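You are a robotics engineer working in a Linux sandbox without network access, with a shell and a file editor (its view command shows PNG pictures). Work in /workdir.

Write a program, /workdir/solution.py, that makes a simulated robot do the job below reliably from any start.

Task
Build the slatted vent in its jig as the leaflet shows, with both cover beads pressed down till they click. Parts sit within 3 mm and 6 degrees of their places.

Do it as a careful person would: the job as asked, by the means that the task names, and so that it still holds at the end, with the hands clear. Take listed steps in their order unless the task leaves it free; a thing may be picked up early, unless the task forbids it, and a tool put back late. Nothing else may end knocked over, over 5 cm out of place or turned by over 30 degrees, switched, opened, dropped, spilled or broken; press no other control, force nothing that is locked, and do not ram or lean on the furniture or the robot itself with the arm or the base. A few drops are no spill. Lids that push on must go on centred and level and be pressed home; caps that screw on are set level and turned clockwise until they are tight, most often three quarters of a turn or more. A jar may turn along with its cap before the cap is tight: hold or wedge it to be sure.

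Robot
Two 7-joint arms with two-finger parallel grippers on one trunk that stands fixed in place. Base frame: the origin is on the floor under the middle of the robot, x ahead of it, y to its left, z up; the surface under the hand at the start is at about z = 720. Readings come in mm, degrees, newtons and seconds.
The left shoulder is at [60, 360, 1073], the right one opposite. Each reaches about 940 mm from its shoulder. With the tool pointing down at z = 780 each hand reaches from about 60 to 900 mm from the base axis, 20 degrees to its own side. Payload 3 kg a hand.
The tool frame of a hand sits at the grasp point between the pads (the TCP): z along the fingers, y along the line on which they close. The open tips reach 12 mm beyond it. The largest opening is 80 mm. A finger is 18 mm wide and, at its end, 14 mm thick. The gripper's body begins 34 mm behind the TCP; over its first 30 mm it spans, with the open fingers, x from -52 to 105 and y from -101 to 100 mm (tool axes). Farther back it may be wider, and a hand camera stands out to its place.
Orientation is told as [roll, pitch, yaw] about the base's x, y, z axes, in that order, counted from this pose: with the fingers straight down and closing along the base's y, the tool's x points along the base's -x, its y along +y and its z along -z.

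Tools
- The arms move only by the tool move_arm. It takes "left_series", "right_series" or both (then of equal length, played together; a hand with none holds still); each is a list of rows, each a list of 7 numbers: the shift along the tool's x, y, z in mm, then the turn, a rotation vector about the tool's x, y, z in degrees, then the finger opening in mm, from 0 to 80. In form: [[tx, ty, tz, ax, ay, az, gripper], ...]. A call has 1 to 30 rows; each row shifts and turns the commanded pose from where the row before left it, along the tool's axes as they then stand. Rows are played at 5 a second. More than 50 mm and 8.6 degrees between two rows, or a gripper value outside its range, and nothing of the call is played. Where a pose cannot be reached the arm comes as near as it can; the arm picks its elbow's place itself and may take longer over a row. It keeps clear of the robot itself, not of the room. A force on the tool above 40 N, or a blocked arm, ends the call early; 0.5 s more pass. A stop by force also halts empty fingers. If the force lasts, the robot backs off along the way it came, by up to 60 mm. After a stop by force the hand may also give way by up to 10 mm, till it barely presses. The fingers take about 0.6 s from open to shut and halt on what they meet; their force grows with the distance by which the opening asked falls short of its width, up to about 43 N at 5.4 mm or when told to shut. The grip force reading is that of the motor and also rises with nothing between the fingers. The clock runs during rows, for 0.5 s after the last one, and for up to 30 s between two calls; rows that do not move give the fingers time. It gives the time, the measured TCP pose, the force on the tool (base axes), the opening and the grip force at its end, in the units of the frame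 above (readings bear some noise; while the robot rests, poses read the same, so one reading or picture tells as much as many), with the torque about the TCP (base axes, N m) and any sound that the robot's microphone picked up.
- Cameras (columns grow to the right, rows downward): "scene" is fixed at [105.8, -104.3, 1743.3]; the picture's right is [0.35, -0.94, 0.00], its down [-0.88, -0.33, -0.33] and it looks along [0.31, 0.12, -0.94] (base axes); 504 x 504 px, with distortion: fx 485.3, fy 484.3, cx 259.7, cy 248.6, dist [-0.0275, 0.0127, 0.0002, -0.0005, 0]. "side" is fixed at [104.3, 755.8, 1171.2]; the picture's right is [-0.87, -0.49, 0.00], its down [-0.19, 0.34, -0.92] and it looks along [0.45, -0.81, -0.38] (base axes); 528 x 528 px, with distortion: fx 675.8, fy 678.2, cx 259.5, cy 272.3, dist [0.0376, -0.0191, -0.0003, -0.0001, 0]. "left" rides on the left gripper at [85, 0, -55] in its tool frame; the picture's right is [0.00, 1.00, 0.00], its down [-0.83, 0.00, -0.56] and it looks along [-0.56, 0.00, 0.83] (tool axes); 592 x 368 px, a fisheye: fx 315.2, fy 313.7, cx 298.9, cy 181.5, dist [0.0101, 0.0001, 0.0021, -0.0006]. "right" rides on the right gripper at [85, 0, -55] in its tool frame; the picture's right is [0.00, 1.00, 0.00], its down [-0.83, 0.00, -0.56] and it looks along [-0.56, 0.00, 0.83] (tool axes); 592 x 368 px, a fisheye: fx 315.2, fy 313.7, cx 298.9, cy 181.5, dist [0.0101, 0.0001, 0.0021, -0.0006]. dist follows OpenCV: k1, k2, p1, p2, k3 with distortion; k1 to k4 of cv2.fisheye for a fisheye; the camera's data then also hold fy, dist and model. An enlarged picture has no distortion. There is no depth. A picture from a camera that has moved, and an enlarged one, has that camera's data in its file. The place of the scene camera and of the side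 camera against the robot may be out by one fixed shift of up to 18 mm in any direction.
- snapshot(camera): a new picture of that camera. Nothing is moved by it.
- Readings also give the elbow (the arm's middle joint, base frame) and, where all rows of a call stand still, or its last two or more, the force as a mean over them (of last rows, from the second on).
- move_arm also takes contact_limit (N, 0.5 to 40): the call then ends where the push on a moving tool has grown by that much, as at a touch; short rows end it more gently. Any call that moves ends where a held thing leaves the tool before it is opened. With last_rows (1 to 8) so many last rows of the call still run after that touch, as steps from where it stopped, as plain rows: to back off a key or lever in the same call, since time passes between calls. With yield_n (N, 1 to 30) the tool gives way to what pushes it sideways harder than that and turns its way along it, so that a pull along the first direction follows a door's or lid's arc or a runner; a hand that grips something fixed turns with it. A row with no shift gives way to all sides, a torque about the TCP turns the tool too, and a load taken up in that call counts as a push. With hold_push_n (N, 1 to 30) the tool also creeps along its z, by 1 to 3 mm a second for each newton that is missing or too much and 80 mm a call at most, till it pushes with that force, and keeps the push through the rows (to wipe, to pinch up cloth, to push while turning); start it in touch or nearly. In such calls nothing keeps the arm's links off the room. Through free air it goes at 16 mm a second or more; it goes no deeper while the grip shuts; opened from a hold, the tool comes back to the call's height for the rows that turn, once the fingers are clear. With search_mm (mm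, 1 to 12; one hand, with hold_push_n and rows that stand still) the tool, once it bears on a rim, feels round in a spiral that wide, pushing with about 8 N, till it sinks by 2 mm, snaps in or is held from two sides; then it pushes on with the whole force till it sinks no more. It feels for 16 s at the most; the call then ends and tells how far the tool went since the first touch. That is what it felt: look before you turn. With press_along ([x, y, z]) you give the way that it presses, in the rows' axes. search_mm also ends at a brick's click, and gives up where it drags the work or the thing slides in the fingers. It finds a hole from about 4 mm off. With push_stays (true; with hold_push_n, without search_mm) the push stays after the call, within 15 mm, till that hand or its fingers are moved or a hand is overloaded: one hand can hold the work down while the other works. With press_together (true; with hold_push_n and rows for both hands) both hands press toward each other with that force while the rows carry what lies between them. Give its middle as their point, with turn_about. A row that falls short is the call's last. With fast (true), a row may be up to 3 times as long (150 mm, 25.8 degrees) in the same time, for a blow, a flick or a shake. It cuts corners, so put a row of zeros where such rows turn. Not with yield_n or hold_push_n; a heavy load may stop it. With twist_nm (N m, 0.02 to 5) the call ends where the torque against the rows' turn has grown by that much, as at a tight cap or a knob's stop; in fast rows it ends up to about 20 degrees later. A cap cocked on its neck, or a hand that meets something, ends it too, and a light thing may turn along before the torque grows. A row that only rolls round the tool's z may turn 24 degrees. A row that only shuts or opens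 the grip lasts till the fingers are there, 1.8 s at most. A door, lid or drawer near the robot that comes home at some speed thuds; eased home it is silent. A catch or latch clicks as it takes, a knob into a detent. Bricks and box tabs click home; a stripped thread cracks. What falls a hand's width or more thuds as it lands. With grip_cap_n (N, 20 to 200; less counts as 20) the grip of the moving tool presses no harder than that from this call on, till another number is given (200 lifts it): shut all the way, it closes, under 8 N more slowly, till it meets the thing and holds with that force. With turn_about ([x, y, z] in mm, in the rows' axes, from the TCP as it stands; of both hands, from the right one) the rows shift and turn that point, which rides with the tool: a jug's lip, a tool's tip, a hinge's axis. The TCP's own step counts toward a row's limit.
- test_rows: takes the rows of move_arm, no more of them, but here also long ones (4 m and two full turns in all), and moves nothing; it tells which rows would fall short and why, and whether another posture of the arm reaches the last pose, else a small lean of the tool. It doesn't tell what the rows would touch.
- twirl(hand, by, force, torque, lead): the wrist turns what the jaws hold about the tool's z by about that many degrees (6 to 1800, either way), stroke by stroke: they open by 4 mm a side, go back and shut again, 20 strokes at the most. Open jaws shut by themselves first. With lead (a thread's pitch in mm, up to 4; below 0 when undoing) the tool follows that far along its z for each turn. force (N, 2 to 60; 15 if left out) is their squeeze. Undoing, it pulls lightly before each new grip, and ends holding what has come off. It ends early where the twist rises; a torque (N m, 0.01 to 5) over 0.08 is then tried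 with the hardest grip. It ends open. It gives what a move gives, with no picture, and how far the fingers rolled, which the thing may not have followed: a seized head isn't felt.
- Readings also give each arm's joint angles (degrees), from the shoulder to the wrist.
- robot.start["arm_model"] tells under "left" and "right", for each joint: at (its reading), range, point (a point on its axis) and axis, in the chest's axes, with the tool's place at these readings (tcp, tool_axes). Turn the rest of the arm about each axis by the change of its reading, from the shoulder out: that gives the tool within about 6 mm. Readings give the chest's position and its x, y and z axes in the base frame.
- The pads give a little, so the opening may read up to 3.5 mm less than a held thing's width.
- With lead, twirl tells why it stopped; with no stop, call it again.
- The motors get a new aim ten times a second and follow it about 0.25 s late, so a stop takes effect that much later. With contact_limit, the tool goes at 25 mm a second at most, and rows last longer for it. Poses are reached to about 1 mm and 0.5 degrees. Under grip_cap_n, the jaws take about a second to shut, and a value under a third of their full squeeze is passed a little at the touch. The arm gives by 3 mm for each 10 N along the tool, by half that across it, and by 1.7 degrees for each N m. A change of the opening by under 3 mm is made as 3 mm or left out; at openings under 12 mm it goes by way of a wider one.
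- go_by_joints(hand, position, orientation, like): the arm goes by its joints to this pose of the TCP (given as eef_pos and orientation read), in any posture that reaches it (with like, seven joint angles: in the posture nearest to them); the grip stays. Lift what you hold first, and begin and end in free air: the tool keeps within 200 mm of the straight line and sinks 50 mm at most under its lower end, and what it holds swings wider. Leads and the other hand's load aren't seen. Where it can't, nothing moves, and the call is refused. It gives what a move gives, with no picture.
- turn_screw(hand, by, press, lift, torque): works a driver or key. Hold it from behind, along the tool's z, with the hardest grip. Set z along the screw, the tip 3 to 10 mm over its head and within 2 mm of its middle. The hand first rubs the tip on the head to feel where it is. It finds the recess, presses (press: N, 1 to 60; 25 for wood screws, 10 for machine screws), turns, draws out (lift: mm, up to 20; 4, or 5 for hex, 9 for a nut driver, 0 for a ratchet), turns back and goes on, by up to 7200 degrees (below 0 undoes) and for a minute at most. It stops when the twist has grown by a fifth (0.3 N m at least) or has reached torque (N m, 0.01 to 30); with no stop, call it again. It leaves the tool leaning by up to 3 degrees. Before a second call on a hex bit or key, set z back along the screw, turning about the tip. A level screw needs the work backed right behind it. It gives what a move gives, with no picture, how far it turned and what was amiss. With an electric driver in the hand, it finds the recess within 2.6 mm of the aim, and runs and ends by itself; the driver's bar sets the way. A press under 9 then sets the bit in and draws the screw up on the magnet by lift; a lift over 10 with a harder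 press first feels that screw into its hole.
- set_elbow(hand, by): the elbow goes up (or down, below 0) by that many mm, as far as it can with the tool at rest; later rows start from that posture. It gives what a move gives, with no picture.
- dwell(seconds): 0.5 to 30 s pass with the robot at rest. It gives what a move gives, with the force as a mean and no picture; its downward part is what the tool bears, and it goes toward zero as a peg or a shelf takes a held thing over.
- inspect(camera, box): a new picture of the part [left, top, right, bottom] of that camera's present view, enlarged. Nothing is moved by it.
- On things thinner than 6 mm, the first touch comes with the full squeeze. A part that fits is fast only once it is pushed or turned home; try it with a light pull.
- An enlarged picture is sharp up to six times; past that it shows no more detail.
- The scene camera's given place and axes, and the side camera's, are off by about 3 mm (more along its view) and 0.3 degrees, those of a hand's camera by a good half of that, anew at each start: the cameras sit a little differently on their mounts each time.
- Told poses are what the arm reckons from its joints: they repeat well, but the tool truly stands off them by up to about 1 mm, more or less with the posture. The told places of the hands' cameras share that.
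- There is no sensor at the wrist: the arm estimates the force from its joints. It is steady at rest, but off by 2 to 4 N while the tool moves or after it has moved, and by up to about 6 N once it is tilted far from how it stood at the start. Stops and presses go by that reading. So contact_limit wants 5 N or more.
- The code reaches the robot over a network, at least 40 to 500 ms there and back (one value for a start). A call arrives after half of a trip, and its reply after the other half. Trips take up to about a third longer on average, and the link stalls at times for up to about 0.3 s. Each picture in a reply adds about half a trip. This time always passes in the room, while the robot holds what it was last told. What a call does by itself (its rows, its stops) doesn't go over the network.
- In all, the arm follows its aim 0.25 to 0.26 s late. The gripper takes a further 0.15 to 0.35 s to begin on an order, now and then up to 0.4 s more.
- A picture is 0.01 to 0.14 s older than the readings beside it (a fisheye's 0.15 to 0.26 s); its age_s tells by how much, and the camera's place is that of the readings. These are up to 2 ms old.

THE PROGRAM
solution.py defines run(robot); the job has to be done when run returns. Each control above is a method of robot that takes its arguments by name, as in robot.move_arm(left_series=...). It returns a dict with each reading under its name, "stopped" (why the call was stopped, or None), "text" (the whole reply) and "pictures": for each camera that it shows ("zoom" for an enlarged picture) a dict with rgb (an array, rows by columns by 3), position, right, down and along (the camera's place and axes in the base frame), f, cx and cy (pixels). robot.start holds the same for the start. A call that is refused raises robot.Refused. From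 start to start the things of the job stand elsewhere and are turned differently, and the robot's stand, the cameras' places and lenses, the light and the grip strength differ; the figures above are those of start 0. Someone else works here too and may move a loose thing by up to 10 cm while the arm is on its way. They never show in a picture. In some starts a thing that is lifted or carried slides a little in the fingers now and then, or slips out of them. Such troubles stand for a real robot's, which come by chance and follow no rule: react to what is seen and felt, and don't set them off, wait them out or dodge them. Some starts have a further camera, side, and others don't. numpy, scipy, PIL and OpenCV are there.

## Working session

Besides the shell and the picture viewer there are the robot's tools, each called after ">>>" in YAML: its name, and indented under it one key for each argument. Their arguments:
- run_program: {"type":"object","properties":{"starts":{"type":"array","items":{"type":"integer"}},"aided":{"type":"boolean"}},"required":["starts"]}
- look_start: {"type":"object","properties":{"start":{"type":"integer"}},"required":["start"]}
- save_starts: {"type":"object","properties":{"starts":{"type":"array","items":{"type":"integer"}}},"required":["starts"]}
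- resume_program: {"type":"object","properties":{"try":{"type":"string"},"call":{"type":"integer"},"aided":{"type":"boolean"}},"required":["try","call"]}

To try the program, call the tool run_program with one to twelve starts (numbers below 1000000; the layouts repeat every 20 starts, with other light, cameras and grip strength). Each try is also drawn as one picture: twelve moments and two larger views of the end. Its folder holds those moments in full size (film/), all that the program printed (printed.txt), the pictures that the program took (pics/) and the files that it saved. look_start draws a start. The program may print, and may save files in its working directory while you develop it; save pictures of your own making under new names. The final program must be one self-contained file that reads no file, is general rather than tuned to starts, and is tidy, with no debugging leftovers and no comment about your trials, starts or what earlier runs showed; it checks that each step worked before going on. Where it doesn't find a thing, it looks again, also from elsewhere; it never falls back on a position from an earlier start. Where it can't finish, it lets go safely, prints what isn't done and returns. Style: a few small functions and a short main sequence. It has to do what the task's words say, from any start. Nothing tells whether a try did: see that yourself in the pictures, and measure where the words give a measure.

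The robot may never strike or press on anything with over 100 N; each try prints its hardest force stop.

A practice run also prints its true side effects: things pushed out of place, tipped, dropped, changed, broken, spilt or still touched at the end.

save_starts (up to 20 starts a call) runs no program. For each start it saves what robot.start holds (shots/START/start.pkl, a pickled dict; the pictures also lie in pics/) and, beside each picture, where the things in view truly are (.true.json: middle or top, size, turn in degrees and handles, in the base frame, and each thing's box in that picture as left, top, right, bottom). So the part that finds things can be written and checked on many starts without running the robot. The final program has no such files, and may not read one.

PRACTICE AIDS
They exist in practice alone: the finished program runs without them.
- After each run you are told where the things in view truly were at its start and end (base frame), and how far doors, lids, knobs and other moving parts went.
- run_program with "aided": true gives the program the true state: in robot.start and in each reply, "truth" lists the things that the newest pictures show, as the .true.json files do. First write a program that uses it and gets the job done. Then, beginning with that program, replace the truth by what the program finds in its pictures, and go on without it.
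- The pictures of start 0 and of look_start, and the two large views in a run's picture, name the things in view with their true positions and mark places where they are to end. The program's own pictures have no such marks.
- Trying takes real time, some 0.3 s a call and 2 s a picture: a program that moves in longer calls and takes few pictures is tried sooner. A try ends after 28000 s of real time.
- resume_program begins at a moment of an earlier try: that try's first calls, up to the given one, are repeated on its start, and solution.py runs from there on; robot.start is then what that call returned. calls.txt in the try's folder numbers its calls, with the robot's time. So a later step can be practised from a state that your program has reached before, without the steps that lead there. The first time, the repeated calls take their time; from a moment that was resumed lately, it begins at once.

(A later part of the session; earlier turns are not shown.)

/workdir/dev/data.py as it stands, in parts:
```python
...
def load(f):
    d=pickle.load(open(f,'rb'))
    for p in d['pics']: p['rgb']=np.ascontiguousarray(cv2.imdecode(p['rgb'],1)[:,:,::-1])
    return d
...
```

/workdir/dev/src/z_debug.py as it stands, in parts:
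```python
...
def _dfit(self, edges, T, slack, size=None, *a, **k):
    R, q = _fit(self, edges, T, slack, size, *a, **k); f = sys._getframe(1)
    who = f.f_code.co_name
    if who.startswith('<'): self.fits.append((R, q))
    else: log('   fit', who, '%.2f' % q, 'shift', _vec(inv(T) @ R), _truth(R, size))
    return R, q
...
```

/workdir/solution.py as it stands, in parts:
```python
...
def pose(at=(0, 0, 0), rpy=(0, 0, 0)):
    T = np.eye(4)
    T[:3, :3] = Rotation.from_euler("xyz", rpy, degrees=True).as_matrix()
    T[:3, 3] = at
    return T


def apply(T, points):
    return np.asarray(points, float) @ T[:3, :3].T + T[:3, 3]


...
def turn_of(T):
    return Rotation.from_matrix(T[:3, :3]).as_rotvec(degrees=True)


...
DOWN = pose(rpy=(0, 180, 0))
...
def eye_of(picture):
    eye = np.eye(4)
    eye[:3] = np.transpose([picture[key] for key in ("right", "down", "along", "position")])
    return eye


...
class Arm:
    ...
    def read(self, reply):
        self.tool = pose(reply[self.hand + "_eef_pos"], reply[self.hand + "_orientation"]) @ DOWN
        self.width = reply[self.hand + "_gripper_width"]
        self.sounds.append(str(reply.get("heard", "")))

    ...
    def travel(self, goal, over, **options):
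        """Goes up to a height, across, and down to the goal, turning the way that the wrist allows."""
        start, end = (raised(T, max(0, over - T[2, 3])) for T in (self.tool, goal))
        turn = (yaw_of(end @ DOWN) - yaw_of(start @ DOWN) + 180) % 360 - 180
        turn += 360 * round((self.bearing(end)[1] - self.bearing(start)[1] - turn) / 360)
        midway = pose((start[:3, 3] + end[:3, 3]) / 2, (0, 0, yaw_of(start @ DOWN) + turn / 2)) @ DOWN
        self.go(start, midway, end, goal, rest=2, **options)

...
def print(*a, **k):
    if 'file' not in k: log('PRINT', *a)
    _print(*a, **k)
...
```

```bash
cd /workdir/runs; sed -i "s/if who.startswith('<'): self.fits/if who.startswith('<') or who in ('calibrate', 'sightings'): self.fits/" ../dev/src/z_debug.py; grep -v "fit sightings\|fit calib" 010_start0/log.txt | awk '$1>162' | grep -v "survey\|look_closely" | cut -c1-170 | head -100
```

```text
162.1    SIGHT slat [155.2  234.99  -1.04  -0.01   0.    89.91] q [] [] | slat est-true [-0.2  0.7  0.9] tilt 0
171.8    guarded pick left [ 0.06  0.15 -0.4  -0.1   0.1   0.03] False
173.5 LOOK v026 call 116 pick l w 5.1 creep 0.8 [553.47 275.77 774.51   0.17  -0.34 -89.87]
173.5    fit pick 0.67 shift [-0.17 -0.77  0.05  0.   -0.   -0.02] | slat est-true [-1.6  0.3 -0. ] tilt 1
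179.3 LOOK v027 call 119 insert l w 5.1 creep 0.6 [400.49 -10.77 813.03  29.89  -0.04  -0.33]
179.3    fit sight_grip 0.75 shift [-0.01  0.08  0.    0.   -0.    0.1 ] | slat est-true [ 0.9 -0.1  0. ] tilt 31
179.3    best sight_grip 0.75 [ 1.86  0.15 -4.27 -0.02 -3.    0.21] | slat est-true [ 3.7  2.1 -3.6] tilt 31
179.3    fit sight_jig 0.76 shift [-0.55 -0.62  0.11  0.01 -0.04 -0.08] 
183.7    guarded insert left [ 0.38  0.27 -0.9  -0.23 -0.02 -0.17] False
189.8 LOOK v028 call 126 is_seated l w 60.1 creep 0.4 [401.14  13.79 825.32   0.07   0.05  -0.05]
189.8    fit sight_jig 0.75 shift [-0.89 -0.3   0.49 -0.02 -0.07 -0.03] 
189.8    fit is_seated 0.71 shift [ 0.    1.03  0.87 -0.01 -0.1  -0.03] | slat est-true [-0.5  0.1  2.9] tilt 40
193.7    SIGHT slat [ 71.42 234.9   -1.07  -0.01   0.    90.01] q [] [] | slat est-true [-0.   0.3  0.9] tilt 0
203.3    guarded pick left [-0.14 -0.06  0.58 -0.3   0.1   0.04] False
205.1 LOOK v031 call 135 pick l w 5.1 creep 0.9 [469.34 275.85 774.19  -0.24  -0.06 -89.88]
205.1    fit pick 0.67 shift [ 0.38 -0.72  0.1   0.   -0.    0.  ] | slat est-true [-0.8  0.1 -0. ] tilt 1
211.1 LOOK v032 call 138 insert l w 5.1 creep 0.6 [400.69 -40.76 813.41  29.77  -0.     0.02]
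211.1    fit sight_grip 0.77 shift [-0.04  0.07  0.    0.   -0.   -0.01] | slat est-true [ 0.4 -0.2 -0.2] tilt 31
211.1    best sight_grip 0.84 [ 1.19  0.11 -2.89  0.   -2.15 -0.03] | slat est-true [ 2.3  1.3 -2.7] tilt 31
211.1    fit sight_jig 0.74 shift [-0.74 -0.6   0.2   0.01 -0.07 -0.03] 
215.7    guarded insert left [-0.11  0.39  0.67 -0.03  0.12  0.2 ] False
221.5 LOOK v033 call 145 is_seated l w 60.1 creep 0.3 [400.73 -15.68 824.8   -0.12  -0.13   0.5 ]
221.5    fit sight_jig 0.69 shift [-0.95 -0.25  0.39  0.   -0.07 -0.03] 
221.5    fit is_seated 0.73 shift [ 0.    1.08  0.95 -0.01 -0.1  -0.07] | slat est-true [0.5 0.1 2.9] tilt 40
225.4    SIGHT slat [113.47 234.43  -1.05  -0.01   0.    89.93] q [] [] | slat est-true [ 0.  -0.   0.9] tilt 0
236.1    guarded pick left [-0.66 -0.27  0.5   0.   -0.1   0.08] False
237.8 LOOK v036 call 155 pick l w 5.1 creep 1.3 [511.   275.67 774.18  -0.01  -0.12 -89.73]
237.8    fit pick 0.62 shift [ 0.01 -0.92  0.1   0.   -0.    0.16] | slat est-true [-1.1  0.3 -0. ] tilt 1
243.8 LOOK v037 call 158 insert l w 5.1 creep 0.7 [400.38 -71.04 813.28  29.88  -0.55   0.17]
243.8    fit sight_grip 0.72 shift [-0.02  0.1   0.    0.   -0.    0.01] | slat est-true [ 0.8 -0.4 -0.3] tilt 31
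243.8    best sight_grip 0.82 [ 1.14  0.1  -2.84  0.   -2.1   0.02] | slat est-true [ 2.6  1.  -2.8] tilt 31
243.8    fit sight_jig 0.68 shift [-1.5  -0.77  0.21  0.1  -0.21  0.17] 
248.2    guarded insert left [-0.55  0.5  -0.41  0.09 -0.09  0.2 ] False
254.2 LOOK v038 call 165 is_seated l w 60.1 creep 0.4 [401.12 -46.85 824.97  -0.29   0.09   0.22]
254.2    fit sight_jig 0.69 shift [-1.01 -0.43  0.36 -0.02 -0.08 -0.02] 
254.2    fit is_seated 0.80 shift [-0.65  2.23  2.38 -0.04  0.09 -0.09] | slat est-true [-1.1 -0.1  4.7] tilt 40
254.2 PRINT the slat does not sit in its place
258.5    SIGHT slat [-54.8  234.72  -1.03   0.03  -0.    90.03] q [] [] | slat est-true [-0.2 -0.3  0.9] tilt 0
268.5    guarded pick left [ 0.22  0.29  0.31 -0.2  -0.1  -0.02] False
270.2 LOOK v041 call 174 pick l w 5.1 creep 0.8 [343.38 276.12 774.1   -0.09   0.33 -89.83]
270.2    fit pick 0.69 shift [ 0.42 -0.49  0.1   0.   -0.    0.07] | slat est-true [-1.7 -0.   0. ] tilt 1
276.4 LOOK v042 call 177 insert l w 5.1 creep 0.7 [399.95 -70.71 813.92  29.67   0.37   0.31]
276.4    fit sight_grip 0.73 shift [-0.04 -0.02  0.    0.   -0.    0.03] | slat est-true [ 1.  -0.3 -0.7] tilt 30
276.4    best sight_grip 0.74 [-0.07 -0.03  0.05  0.   -0.07  0.02] | slat est-true [ 1.  -0.3 -0.7] tilt 30
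276.4    fit sight_jig 0.71 shift [-0.9  -0.48 -0.11  0.01 -0.09 -0.02] 
282.0    call 181 stop: stopped in row 6 (left hand): the force on the tool changed by as much heard: None [399.4, -64.7, 802.6] [0.5, -1.6, 1.4]
282.0    guarded insert left [-0.81  0.44 -6.9  -0.38 -0.11 -0.12] True
283.3 LOOK v043 call 183 insert l w 5.1 creep 0.4 [398.46 -69.94 809.38  29.89   0.33  -0.1 ]
283.3    fit sight_grip 0.72 shift [-0.07 -0.01  0.    0.    0.    0.02] | slat est-true [ 0.5 -0.5 -0.2] tilt 30
283.3    best sight_grip 0.74 [-0.63  0.04  1.1   0.    0.72 -0.02] | slat est-true [-0.2 -1.   0.8] tilt 30
289.5    call 188 stop: stopped in row 6 (left hand): the force on the tool changed by as much heard: None [398.9, -64.5, 802.4] [0.9, -0.8, 1.4]
289.5    guarded insert left [-0.24 -0.2  -6.62 -0.08 -0.16 -0.06] True
290.8 LOOK v044 call 190 insert l w 5.1 creep 0.5 [398.96 -68.66 810.7   29.8    0.56   0.13]
290.8    fit sight_grip 0.77 shift [-0.02 -0.03  0.    0.    0.   -0.01] | slat est-true [-0.1 -0.2  0.1] tilt 30
290.8    best sight_grip 0.79 [-1.08  0.01  0.61  0.    0.24  0.02] | slat est-true [-1.2 -0.5  0.6] tilt 30
294.1    call 192 stop: stopped in row 6 (left hand): the force on the tool changed by as much heard: None [398.3, -65.7, 802.0] [0.8, -1.7, 2.8]
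294.1    guarded insert left [ 0.38 -0.07 -6.87 -0.09 -0.21  0.03] True
295.4 LOOK v045 call 194 insert l w 5.1 creep 0.5 [398.66 -69.75 809.5   29.86   0.51   0.65]
295.4    fit sight_grip 0.69 shift [-0.03  0.06  0.    0.    0.   -0.09] | slat est-true [ 0.5 -0.3 -0.1] tilt 30
295.4    best sight_grip 0.71 [-0.3   0.14  0.89  0.    0.64 -0.16] | slat est-true [ 0.1 -0.6  0.7] tilt 30
302.6    call 200 stop: stopped in row 6 (left hand): the force on the tool changed by as much heard: None [399.6, -65.0, 802.3] [0.9, -1.0, 1.3]
302.6    guarded insert left [-0.09  0.05 -6.78 -0.19 -0.15  0.03] True
303.9 LOOK v046 call 202 insert l w 5.1 creep 0.8 [399.27 -69.72 809.59  29.9    0.53   0.17]
303.9    fit sight_grip 0.68 shift [ 0.09  0.03 -0.    0.    0.   -0.01] | slat est-true [ 0.3 -0.2  0. ] tilt 30
303.9    best sight_grip 0.73 [-0.72  0.15  1.86  0.    1.33 -0.1 ] | slat est-true [-0.9 -1.   1.7] tilt 30
308.3    call 205 stop: stopped in row 6 (left hand): the force on the tool changed by as much heard: None [398.0, -65.1, 802.3] [1.0, -1.7, 1.1]
308.3    guarded insert left [-0.19 -0.   -6.83 -0.29 -0.03  0.23] True
309.6 LOOK v047 call 207 insert l w 5.1 creep 0.6 [396.84 -69.41 809.28  29.77   0.09   0.39]
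309.6    fit sight_grip 0.71 shift [-0.09 -0.06  0.    0.    0.    0.08] | slat est-true [-0.1  0.  -0.3] tilt 30
309.6    best sight_grip 0.73 [-0.36  0.01  0.87  0.    0.55  0.06] | slat est-true [-0.6 -0.3  0.5] tilt 30
316.8    call 213 stop: stopped in row 6 (left hand): the force on the tool changed by as much heard: None [398.4, -64.0, 802.8] [0.9, -0.2, 0.2]
316.8    guarded insert left [ 0.3  -0.26 -6.71  0.01 -0.03  0.15] True
318.1 LOOK v048 call 215 insert l w 5.1 creep 0.5 [398.54 -68.07 810.27  29.86   0.26   0.09]
318.1    fit sight_grip 0.82 shift [ 0.03  0.01  0.   -0.    0.    0.08] | slat est-true [ 0.6 -0.6 -0.3] tilt 30
318.1    best sight_grip 0.83 [-0.09  0.02  0.44 -0.    0.31  0.06] | slat est-true [ 0.4 -0.8  0.1] tilt 30
325.2    call 221 stop: stopped in row 5 (left hand): the force on the tool changed by as much heard: None [399.2, -65.9, 801.9] [0.2, -0.8, 0.5]
325.2    guarded insert left [-0.53  0.45 -6.89 -0.19 -0.1  -0.2 ] True
326.6 LOOK v049 call 223 insert l w 5.1 creep 0.5 [398.32 -70.94 808.75  30.02   0.13   0.36]
326.6    fit sight_grip 0.68 shift [ 0.05 -0.07 -0.   -0.    0.   -0.02] | slat est-true [ 0.4 -0.5  0.2] tilt 31
326.6    best sight_grip 0.73 [ 0.05 -0.05  0.17 -0.    0.28 -0.06] | slat est-true [ 0.3 -0.6  0.3] tilt 31
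329.9    call 225 stop: stopped in row 5 (left hand): the force on the tool changed by as much heard: None [400.5, -65.0, 802.1] [0.1, -1.9, 0.8]
329.9    guarded insert left [-0.39 -0.15 -6.61  0.01  0.14  0.42] True
331.2 LOOK v050 call 227 insert l w 5.1 creep 0.4 [399.77 -69.21 810.09  30.01   0.09   0.32]
331.2    fit sight_grip 0.68 shift [ 0.12  0.08  0.    0.   -0.    0.  ] | slat est-true [ 1.   0.3 -0.5] tilt 31
331.2    best sight_grip 0.75 [-1.53  0.11  1.34 -0.    0.47  0.04] | slat est-true [-0.8 -0.4  0.7] tilt 31
336.7    call 231 stop: stopped in row 6 (left hand): the force on the tool changed by as much heard: None [397.6, -65.7, 803.9] [2.3, -0.7, 1.5]
336.7    guarded insert left [-0.6   0.24 -8.52 -0.19  0.43 -0.1 ] True
338.0 PRINT the slat does not go in
344.8    guarded recover left [ 0.1  0.2 -0.6  0.1 -0.2  0. ] False
354.4    SIGHT slat [ 29.54 235.16  -1.04  -0.01   0.    89.9 ] q [] [] | slat est-true [0.1 0.4 0.9] tilt 0
364.0    guarded pick left [-0.73 -0.51 -0.1   0.    0.    0.09] False
365.8 LOOK v053 call 245 pick l w 5.1 creep 1.1 [426.64 275.25 774.47  -0.03  -0.05 -90.02]
365.8    fit pick 0.72 shift [-0.29 -1.17  0.08  0.   -0.   -0.08] | slat est-true [-1.4  0.3 -0. ] tilt 1
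370.9 LOOK v054 call 248 insert l w 5.1 creep 0.5 [405.46 -24.74 834.75  22.08   2.47 -11.54]
370.9    fit sight_grip 0.76 shift [ 0.02  0.04 -0.    0.    0.    0.  ] | slat est-true [ 0.1 -0.3 -0.3] tilt 23
370.9    best sight_grip 0.80 [ 0.16  0.04 -0.56  0.   -0.3   0.01] | slat est-true [ 0.4 -0.2 -0.8] tilt 23
370.9    fit sight_jig 0.70 shift [-1.07 -0.59  0.18 -0.02 -0.07 -0.03] 
376.3 PRINT left arm falls 62 mm short
382.1    guarded recover left [-0.1  0.3 -0.2  0.   0.   0.1] False
389.5    SIGHT slat [-12.34 234.91  -1.06  -0.02  -0.    89.95] q [] [] | slat est-true [0.2 0.  0.9] tilt 0
```

```bash
cd /workdir/runs; grep -v "fit sightings\|fit calib" 010_start3/log.txt | cut -c1-170 | head -22; echo; grep -v "fit sightings\|fit calib" 010_start19/log.txt | grep -v "survey\|sight_grip\|sight_jig" | cut -c1-150 | awk '$1<260' | head -90; head -c 600 010_start0/calls.txt
```

```text
  6.8 LOOK v001 call 3 calibrate l w 80.0 creep 1.0 [ 390.53   49.11 1073.23    0.01   -0.03   -0.01]
  6.8    best calibrate 0.92 [ 388.45   47.8  1070.98  179.95    0.01  179.95] 
  6.8 LOOK v002 call 4 survey l w 80.0 creep 0.1 [ 390.52   49.21 1073.13    0.01   -0.02   -0.01]
  6.8    best find_jig 0.89 [550.21 -11.48 772.95  -0.19   0.14  -0.22] 
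 17.6 LOOK v003 call 7 calibrate r w 80.0 creep 0.2 [507.87 -11.07 913.54   0.03  -0.06  -0.  ]
 17.6    best calibrate 0.88 [509.52 -10.93 909.67 179.87   0.06 179.91] 
 17.6 LOOK v004 call 8 survey r w 80.0 creep 0.0 [507.86 -11.07 913.55   0.03  -0.07  -0.  ]
 17.6    fit find_jig 0.83 shift [ 0.79  1.67  1.33  0.15 -0.13  0.12] 
 26.6 LOOK v005 call 11 survey l w 80.0 creep 0.6 [ 655.51   29.93 1021.92    0.02   -0.01    0.  ]
 26.6    SIGHT far stile [158.66  -0.64  -0.17   0.01  -0.    89.95] q [] [] | stile est-true [-0.3 -0.7  1.1] tilt 0
 39.0 LOOK v006 call 14 look_closely r w 26.8 creep 0.6 [709.32 -10.32 835.28   0.31   0.12  89.91]
 39.0    best look_closely 0.71 [ 2.75 -0.41  0.13 -0.01 -0.09  0.07] | stile est-true [0.1 2.1 1.2] tilt 0
 42.6    guarded pick left [0.93 0.39 0.32 0.1  0.2  0.03] False
 44.2 LOOK v007 call 19 pick r w 20.0 creep 0.5 [709.34  -8.8  766.03  -0.17   0.21  89.88]
 44.2    fit pick 0.70 shift [-0.6   0.73  0.23  0.   -0.01 -0.1 ] | stile est-true [0.4 1.4 1.5] tilt 0
 47.9    call 21 stop: stopped in row 8 (right hand): the held thing left the tool; the comma heard: None [626.3, -9.3, 793.3] [-1.9, 0.9, 1.5]
 47.9 PRINT right arm stopped: stopped in row 8 (right hand): the held thing left the tool; the commanded pose is now the measured one
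 54.7 LOOK v008 call 25 survey r w 80.0 creep 0.2 [ 634.65   -7.19 1023.19   -0.17   -0.16   -0.16]
 60.0 LOOK v009 call 27 survey r w 80.0 creep 0.2 [ 626.24  -10.41 1023.31   -0.11    0.16    0.2 ]
 60.0    SIGHT far stile [65.74  0.02  0.11  0.01  0.02 84.16] q [] [] | stile est-true [ 3.8  1.1 -5.6] tilt 5
 67.8 LOOK v010 call 29 look_closely r w 26.8 creep 0.5 [616.7   -8.48 835.93  -0.02  -0.19  83.97]
 67.8    best look_closely 0.48 [ 2.97  2.02  0.06  0.   -0.   -0.51] | stile est-true [ 2.1  4.3 -5.6] tilt 5

  7.8 LOOK v001 call 3 calibrate l w 79.9 creep 0.3 [ 389.12   50.25 1072.91   -0.01   -0.01   -0.03]
  7.8    best calibrate 0.92 [ 390.75   49.7  1071.09 -179.97    0.02 -180.  ] 
  7.8    best find_jig 0.89 [551.37 140.35 774.    -0.09  -0.07  -0.03] 
 13.4    fit find_jig 0.82 shift [-0.33 -0.1  -0.15  0.01 -0.03  0.05] 
 16.4    SIGHT far stile [160.27  -0.05   0.09   0.     0.05  90.  ] q [] [] | stile est-true [1.3 0.3 0.9] tilt 0
 24.4 LOOK v005 call 10 look_closely l w 27.4 creep 0.9 [710.39 139.68 835.47  -0.1    0.09 -89.87]
 24.4    best look_closely 0.84 [-1.56  1.98  0.12  0.    0.1   0.  ] | stile est-true [-0.7 -1.3  1.1] tilt 0
 30.5    guarded pick left [-0.52 -0.03  0.27  0.3   0.3  -0.27] False
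 32.0 LOOK v006 call 17 pick l w 20.2 creep 1.0 [708.72 137.74 766.1   -0.23   0.26 -89.7 ]
 32.0    fit pick 0.74 shift [-0.03  0.57  0.13  0.    0.01  0.33] | stile est-true [-0.2 -1.3  1.2] tilt 0
 36.2 LOOK v007 call 20 insert l w 20.2 creep 1.0 [625.91 138.31 785.01  -0.1    0.12 -89.93]
 41.8    guarded insert left [-0.06  0.07 -0.93 -0.11  0.02 -0.11] False
 46.9 LOOK v008 call 28 is_seated l w 60.1 creep 0.9 [625.16 139.46 829.08  -0.02   0.28 -90.28]
 46.9    fit is_seated 0.85 shift [-0.84  0.14 -0.88  0.01  0.49 -0.23] | stile est-true [-0.3 -1.3  0.7] tilt 0
 55.1 LOOK v009 call 31 calibrate r w 79.9 creep 0.4 [ 516.01 -119.49 1022.41    0.01   -0.01    0.  ]
 55.1    best calibrate 0.91 [ 515.53 -119.95 1021.96 -179.97   -0.   -179.98] 
 55.1    SIGHT rail [ -32.46 -195.64   -0.45    0.      0.02  161.87] q [] [] | rail est-true [ 0.7 -0.4  0.6] tilt 0
 66.1 LOOK v011 call 35 look_closely l w 24.8 creep 0.4 [518.18 -55.93 844.26  -0.12   0.15 -18.24]
 66.1    best look_closely 0.83 [ 0.19  0.29  0.08 -0.   -0.06  0.14] | rail est-true [ 1.  -0.2  0.7] tilt 0
 70.8    guarded pick left [ 0.65  0.84  0.48  0.   -0.1   0.13] False
 72.5 LOOK v012 call 41 pick l w 17.3 creep 0.3 [518.54 -54.33 773.17  -0.06   0.35 -18.18]
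 72.5    fit pick 0.70 shift [-0.12  0.7  -0.09  0.   -0.   -0.14] | rail est-true [ 1.1 -0.5  0.6] tilt 0
 76.4 LOOK v013 call 44 insert l w 17.3 creep 0.3 [550.76  31.75 815.62  -0.4    0.25  -0.44]
 85.4    guarded insert left [ 0.25 -0.81 -0.76 -0.04 -0.44  0.08] False
 90.3 LOOK v014 call 54 is_seated l w 60.1 creep 0.2 [551.37  31.8  829.03  -0.09   0.04  -0.27]
 90.3    fit is_seated 0.83 shift [ 1.24 -0.37 -1.07  0.   -0.43 -0.1 ] | rail est-true [2.4 0.8 0. ] tilt 0
 99.0    SIGHT rail [ 142.02 -190.92   -0.5    -0.     -0.     -0.05] q [] [] | rail est-true [ 0.2 -0.6  0.6] tilt 0
109.1 LOOK v016 call 60 look_closely l w 25.6 creep 0.4 [694.56 -49.95 843.56  -0.14   0.16   0.26]
109.1    best look_closely 0.76 [ 0.76  0.82  0.08  0.   -0.06  0.05] | rail est-true [0.9 0.2 0.7] tilt 0
115.0    call 65 stop: stopped in row 2 (left hand): the force on the tool changed by as much heard: None [693.9, -50.3, 785.3] [-0.3, -0.2, -0.2]
115.0    guarded pick left [  0.02  -0.52 -11.86  -0.    -0.    -0.07] True
115.0 PRINT the fingers do not get down beside the rail
124.5    SIGHT rail [  81.29 -174.17   -0.48    0.     -0.01   -0.16] q [] [] | rail est-true [0.4 0.1 0.6] tilt 0
135.8 LOOK v018 call 71 look_closely l w 24.5 creep 0.2 [630.64 -34.44 843.4    0.02  -0.14  -0.44]
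135.8    best look_closely 0.79 [ 0.63  0.45  0.07  0.   -0.05  0.11] | rail est-true [1.1 0.6 0.7] tilt 0
139.4    guarded pick left [ 0.24 -0.36  0.35 -0.1  -0.1  -0.13] False
141.3 LOOK v019 call 76 pick l w 17.3 creep 0.1 [632.82 -33.78 773.38   0.05  -0.12  -0.49]
141.3    fit pick 0.70 shift [-0.21 -0.35  0.18  0.   -0.02  0.02] | rail est-true [0.8 0.2 0.9] tilt 0
146.1 LOOK v020 call 79 insert l w 17.3 creep 0.4 [550.13 247.65 815.21  -0.29   0.19  -0.04]
154.2    guarded insert left [ 0.48  0.08 -0.78  0.34 -0.53  0.09] False
159.3 LOOK v021 call 88 is_seated l w 60.1 creep 0.2 [550.85 248.39 828.16  -0.25  -0.04  -0.05]
159.3    fit is_seated 0.82 shift [ 1.39 -0.34 -1.41 -0.   -0.51 -0.16] | rail est-true [ 1.8  0.1 -0.3] tilt 0
162.8    SIGHT slat [113.42 234.63  -1.04   0.     0.    89.99] q [] [] | slat est-true [ 1.3 -0.1  1.3] tilt 0
168.6 LOOK v023 call 92 look_closely l w 15.5 creep 1.4 [662.73 374.26 845.5   -0.18  -0.14 -89.93]
168.6    best look_closely 0.88 [ 1.63 -2.13 -0.01  0.   -0.01 -0.03] | slat est-true [-0.8 -1.7  1.3] tilt 0
172.3    guarded pick left [-0.2   0.19  0.4  -0.2  -0.2  -0.1 ] False
174.0 LOOK v024 call 97 pick l w 5.0 creep 1.3 [661.52 371.96 774.97   0.21  -0.25 -89.98]
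174.0    fit pick 0.61 shift [-0.24 -0.78  0.04  0.   -0.   -0.06] | slat est-true [-0.6 -1.5  0.3] tilt 1
179.8 LOOK v025 call 100 insert l w 5.0 creep 0.6 [551.96  89.68 813.42  30.45  -0.3   -0.64]
183.2    guarded insert left [-0.27 -0.27  1.24  0.07  0.17 -0.16] False
188.7 LOOK v026 call 106 is_seated l w 60.1 creep 0.5 [551.49 113.26 826.15   0.11   0.03   0.11]
188.7    fit is_seated 0.75 shift [-0.   -0.14 -0.38  0.   -0.14 -0.06] | slat est-true [1.1 0.5 1.9] tilt 40
192.5    SIGHT slat [155.44 234.69  -1.05  -0.    -0.    90.04] q [] [] | slat est-true [1.4 0.  1.3] tilt 0
198.3 LOOK v028 call 110 look_closely l w 15.5 creep 1.3 [706.18 374.97 844.63  -0.05  -0.03 -89.65]
198.3    best look_closely 0.90 [ 1.79 -1.86 -0.02 -0.   -0.   -0.05] | slat est-true [-0.5 -1.8  1.3] tilt 0
202.0    guarded pick left [-0.02 -0.09  0.48 -0.1  -0.    0.12] False
203.7 LOOK v029 call 115 pick l w 5.0 creep 1.2 [703.77 372.17 775.03   0.07  -0.02 -90.12]
203.7    fit pick 0.61 shift [-0.26 -0.83  0.    0.   -0.   -0.19] | slat est-true [-0.3 -1.5  0.3] tilt 1
209.5 LOOK v030 call 118 insert l w 5.0 creep 0.8 [554.07  58.68 815.94  30.03   0.36   0.05]
215.6    guarded insert left [-0.14 -0.2   0.51 -0.03 -0.11  0.24] False
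221.2 LOOK v031 call 127 is_seated l w 60.1 creep 0.3 [550.77  84.58 826.1    0.17  -0.07  -0.05]
221.2    fit is_seated 0.75 shift [ 0.    0.1  -0.28 -0.   -0.09 -0.01] | slat est-true [-0.9  0.4  2.3] tilt 40
225.1    SIGHT slat [ 71.31 234.94  -1.06  -0.     0.    90.04] q [] [] | slat est-true [1.2 0.2 1.3] tilt 0
230.9 LOOK v033 call 131 look_closely l w 15.5 creep 1.3 [621.51 373.45 845.38  -0.21  -0.26 -89.79]
230.9    best look_closely 0.89 [ 2.15 -1.88 -0.01 -0.   -0.01 -0.05] | slat est-true [-0.6 -1.9  1.3] tilt 0
236.4    guarded pick left [ 0.23 -0.05  0.68 -0.1  -0.1  -0.09] False
238.1 LOOK v034 call 138 pick l w 5.0 creep 1.1 [619.65 372.42 774.8    0.17   0.33 -89.93]
238.1    fit pick 0.76 shift [ 0.69 -0.8   0.05  0.   -0.   -0.  ] | slat est-true [-0.4 -2.6  0.3] tilt 1
243.9 LOOK v035 call 141 insert l w 5.0 creep 0.5 [550.45  29.43 816.24  30.05   0.44  -0.25]
248.3    guarded insert left [-1.22 -0.11 -0.06  0.04  0.24  0.09] False
254.1 LOOK v036 call 148 is_seated l w 60.1 creep 0.3 [550.79  54.14 826.59  -0.01   0.01   0.1 ]
254.1    fit is_seated 0.76 shift [ 0.    0.32  0.01 -0.   -0.07 -0.03] | slat est-true [1.1 0.4 2.8] tilt 40
258.3    SIGHT slat [ 29.28 234.73  -1.08  -0.01   0.    89.97] q [] [] | slat est-true [ 1.2 -0.   1.3] tilt 0
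1 3.5 s move_arm
2 7.0 s move_arm
3 7.2 s inspect
4 7.6 s inspect
5 12.5 s move_arm
6 12.7 s inspect
7 15.6 s move_arm
8 15.8 s inspect
9 23.5 s move_arm
10 23.8 s inspect
11 25.0 s move_arm
12 26.0 s move_arm
13 27.7 s move_arm
14 29.2 s move_arm
15 29.4 s inspect
16 30.8 s move_arm
17 33.8 s move_arm
18 34.0 s inspect
19 35.5 s move_arm
20 36.5 s move_arm
21 37.4 s move_arm
22 38.3 s move_arm
23 39.2 s move_arm
24 41.2 s move_arm
25 42.6 s move_arm
26 42.8 s inspect
27 44.3 s move_arm
28 45.3 s move_arm
29 46.2 s move_arm
30 47.1 s move_arm
31 48.1 s move_arm
32 50.0 s move_arm
33 51.4 s mov
```

View /workdir/runs/010_start3/film.png

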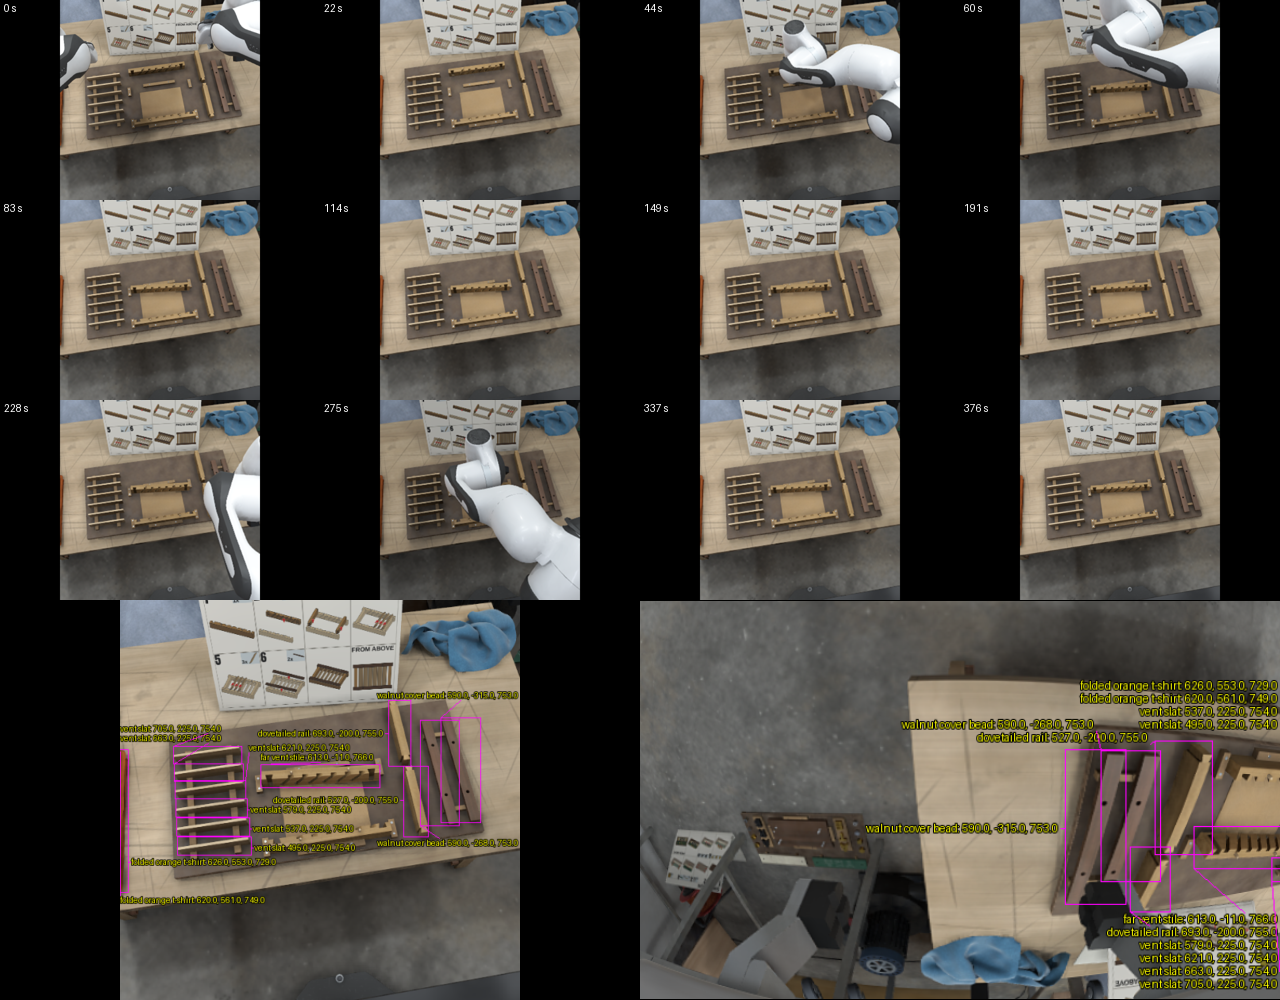

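```bash
cd /workdir/dev; cat > x1.py <<'E'

def run(robot):
    r=robot.start
    print([k for k in r])
    print(r['left_joint angles'] if 'left_joint angles' in r else r['text'])
    print(r['text'])
    mount=pose(); mount[:3]=np.array([[0,1,0],[-.8268,0,-.5625],[-.5625,0,.8268],[85,0,-55]]).T
    def T_of(r): return pose(r['left_eef_pos'],r['left_orientation'])@DOWN
    a=Arm.__new__(Arm); a.robot=robot; a.hand='left'; a.side=1; a.opening=0; a.sounds=[]; a.read(r)
    for at,yaw in (((400,0,900),0),((400,275,900),-90),((400,275,900),0),((600,275,900),-90),((600,275,900),-150),((600,0,900),40)):
        a.travel(pose(at,(0,0,yaw))@DOWN,900); T0=a.tool
        p=robot.inspect(camera='left',box=[112,0,480,368])['pictures']['zoom']
        r=robot.dwell(seconds=1); T1=T_of(r)
        p2=robot.inspect(camera='left',box=[112,0,480,368])['pictures']['zoom']
        print(at,yaw,'read drift',np.round((T1-T0)[:3,3],2),'cam drift',np.round(p2['position']-p['position'],2),'cam-told(base)',np.round(p2['position']-apply(T1,(85,0,-55)),2),'rot',np.round(turn_of(eye_of(p2)@inv(T1@mount)),2),r['left_joint angles'],r['left_elbow'])
E
cat src/[a-e]_*.py x1.py | grep -v '#DBG' > ../solution.py; python - <<'E'
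import pickle,numpy as np
r=pickle.load(open('/workdir/shots/0/start.pkl','rb'))
for h in('left','right'):
    m=r['arm_model'][h]; print(h,[(j['range']) for j in (m['joints'] if isinstance(m,dict) else m)])
E
```

```text
Traceback (most recent call last):
  File "<stdin>", line 4, in <module>
KeyError: 'joints'
```

>>> resume_program:
  try: "010_start0"
  call: 247

```text
start 0: the program ran to its end; ended at 409 s after 24 calls; force stops 0; side effects: vent slat2 is still touched; picture: runs/011_start0/film.png
truly, at the start (base frame, mm): far vent stile middle [622.0, 176.0, 759.0], turned -86.0 degrees; dovetailed rail middle [411.0, -359.0, 738.0], turned -58.0 degrees; dovetailed rail middle [367.0, -167.0, 755.0], turned 82.0 degrees; vent slat middle [345.0, 275.0, 754.0], turned 0.0 degrees; vent slat middle [387.0, 275.0, 754.0], turned 0.0 degrees; vent slat middle [429.0, 275.0, 754.0], turned 0.0 degrees; vent slat middle [471.0, 275.0, 754.0], turned 0.0 degrees; vent slat middle [513.0, 275.0, 754.0], turned 0.0 degrees; vent slat middle [555.0, 275.0, 754.0], turned 0.0 degrees; walnut cover bead middle [440.0, -218.0, 753.0], turned 0.0 degrees; walnut cover bead middle [440.0, -265.0, 753.0], turned 0.0 degrees; vent leaflet middle [788.0, 43.0, 853.0], turned -93.0 degrees; folded orange t-shirt middle [470.0, 611.0, 749.0], turned -89.0 degrees; folded orange t-shirt middle [476.0, 603.0, 729.0], turned -91.0 degrees; vent kit board middle [460.0, 40.0, 734.0], turned -90.0 degrees; near vent stile middle [325.0, 40.0, 759.0], turned -90.0 degrees
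truly, at the end (base frame, mm): far vent stile middle [475.0, 40.0, 759.0], turned -90.0 degrees; dovetailed rail middle [399.0, 148.0, 755.0], turned -90.0 degrees; dovetailed rail middle [399.0, -68.0, 755.0], turned 90.0 degrees; vent slat middle [344.0, 275.0, 754.0], turned 0.0 degrees; vent slat middle [387.0, 275.0, 754.0], turned 0.0 degrees; vent slat middle [599.0, 0.0, 880.0], turned 130.0 degrees; vent slat middle [399.0, -5.0, 756.0], turned 90.0 degrees; vent slat middle [400.0, -35.0, 756.0], turned 90.0 degrees; vent slat middle [400.0, 25.0, 756.0], turned 90.0 degrees; walnut cover bead middle [440.0, -218.0, 753.0], turned 0.0 degrees; walnut cover bead middle [440.0, -265.0, 753.0], turned 0.0 degrees; vent leaflet middle [788.0, 43.0, 853.0], turned -93.0 degrees; vent kit board middle [460.0, 40.0, 734.0], turned -90.0 degrees; near vent stile middle [324.0, 40.0, 759.0], turned -90.0 degrees; buffing cloth middle [798.0, -364.0, 739.0], its own corners [[778.0, -212.0, 729.0], [787.0, -374.0, 721.0], [846.0, -472.0, 721.0], [724.0, -336.0, 721.0]], 27% lying open
eft_joint angles', 'left_elbow', 'left hand out of reach, approached as far as the arm can', 'right_eef_pos', 'right_orientation', 'right_ft_force', 'right_ft_torque', 'right_gripper_width', 'right_gripper_force', 'right_joint angles', 'right_elbow', "left joints allow a turn about the tool's z of", 'chest position', 'chest axes', 'pictures', 'arm_model']
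[163.9, -87.8, -92.7, 114.8, -87.9, 108.9, 86.8]
time: 370.9
left_eef_pos: [405.5, -25.0, 835.0]
left_orientation: [22.2, 2.4, -11.5]
left_ft_force: [-0.3, -0.8, -0.1]
left_ft_torque: [0.16, -0.03, 0.0]
left_gripper_width: 5.1
left_gripper_force: 43.1
left_joint angles: [163.9, -87.8, -92.7, 114.8, -87.9, 108.9, 86.8]
left_elbow: [386.1, 368.9, 1080.9]
left hand out of reach, approached as far as the arm can: row 13 (row 13: joint 1 at its end (1 is at the shoulder); short by 22.0 mm and 7.0 degrees)
right_eef_pos: [400.8, -480.1, 1010.7]
right_orientation: [-0.3, 0.2, 0.1]
right_ft_force: [-0.9, 1.8, 0.3]
right_ft_torque: [0.0, -0.06, 0.0]
right_gripper_width: 80.1
right_gripper_force: 0.0
right_joint angles: [10.0, -32.5, -29.8, 156.1, -19.5, 54.7, -4.2]
right_elbow: [-40.9, -419.2, 1378.1]
left joints allow a turn about the tool's z of: [290.0, -30.0]
chest position: [0.2, 0.1, 1073.0]
chest axes: [[1.0, 0.0, 0.0], [0.0, 1.0, -0.0001], [0.0, 0.0001, 1.0]]
(400, 0, 900) 0 read drift [0. 0. 0.] cam drift [0. 0. 0.] cam-told(base) [-0.01  0.65  0.3 ] rot [-0.03  0.03 -0.  ] [143.7, -82.1, -87.6, 131.5, -82.7, 86.5, 94.9] [360.8, 478.0, 1120.0]
(400, 275, 900) -90 read drift [0. 0. 0.] cam drift [ 0.   0.  -0.1] cam-told(base) [ 0.25  0.5  -0.05] rot [ 0.01 -0.02 -0.04] [88.4, -80.6, -83.1, 157.6, -79.9, 84.0, -23.5] [133.1, 672.0, 1133.9]
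(400, 275, 900) 0 read drift [0. 0. 0.] cam drift [0. 0. 0.] cam-told(base) [0.4  0.4  0.15] rot [ 0.01  0.04 -0.06] [87.5, -74.0, -83.0, 157.8, -77.5, 77.7, 64.9] [129.2, 664.1, 1169.9]
(600, 275, 900) -90 read drift [0. 0. 0.] cam drift [0.1 0.  0. ] cam-told(base) [0.2  0.6  0.35] rot [ 0.07  0.05 -0.03] [113.7, -78.4, -90.6, 121.3, -80.2, 83.5, -35.6] [259.9, 610.2, 1136.0]
(600, 275, 900) -150 read drift [ 0.  -0.1  0. ] cam drift [-0.1  0.  -0.1] cam-told(base) [0.07 0.32 0.4 ] rot [ 0.09 -0.    0.02] [113.7, -81.6, -89.2, 121.1, -82.2, 86.4, -95.3] [261.0, 612.8, 1120.0]
(600, 0, 900) 40 read drift [ 0.  -0.1  0. ] cam drift [0. 0. 0.] cam-told(base) [-0.06  0.54  0.25] rot [ 0.07  0.05 -0.03] [154.6, -72.3, -98.6, 99.2, -73.8, 79.2, 111.0] [369.8, 417.0, 1158.0]
```

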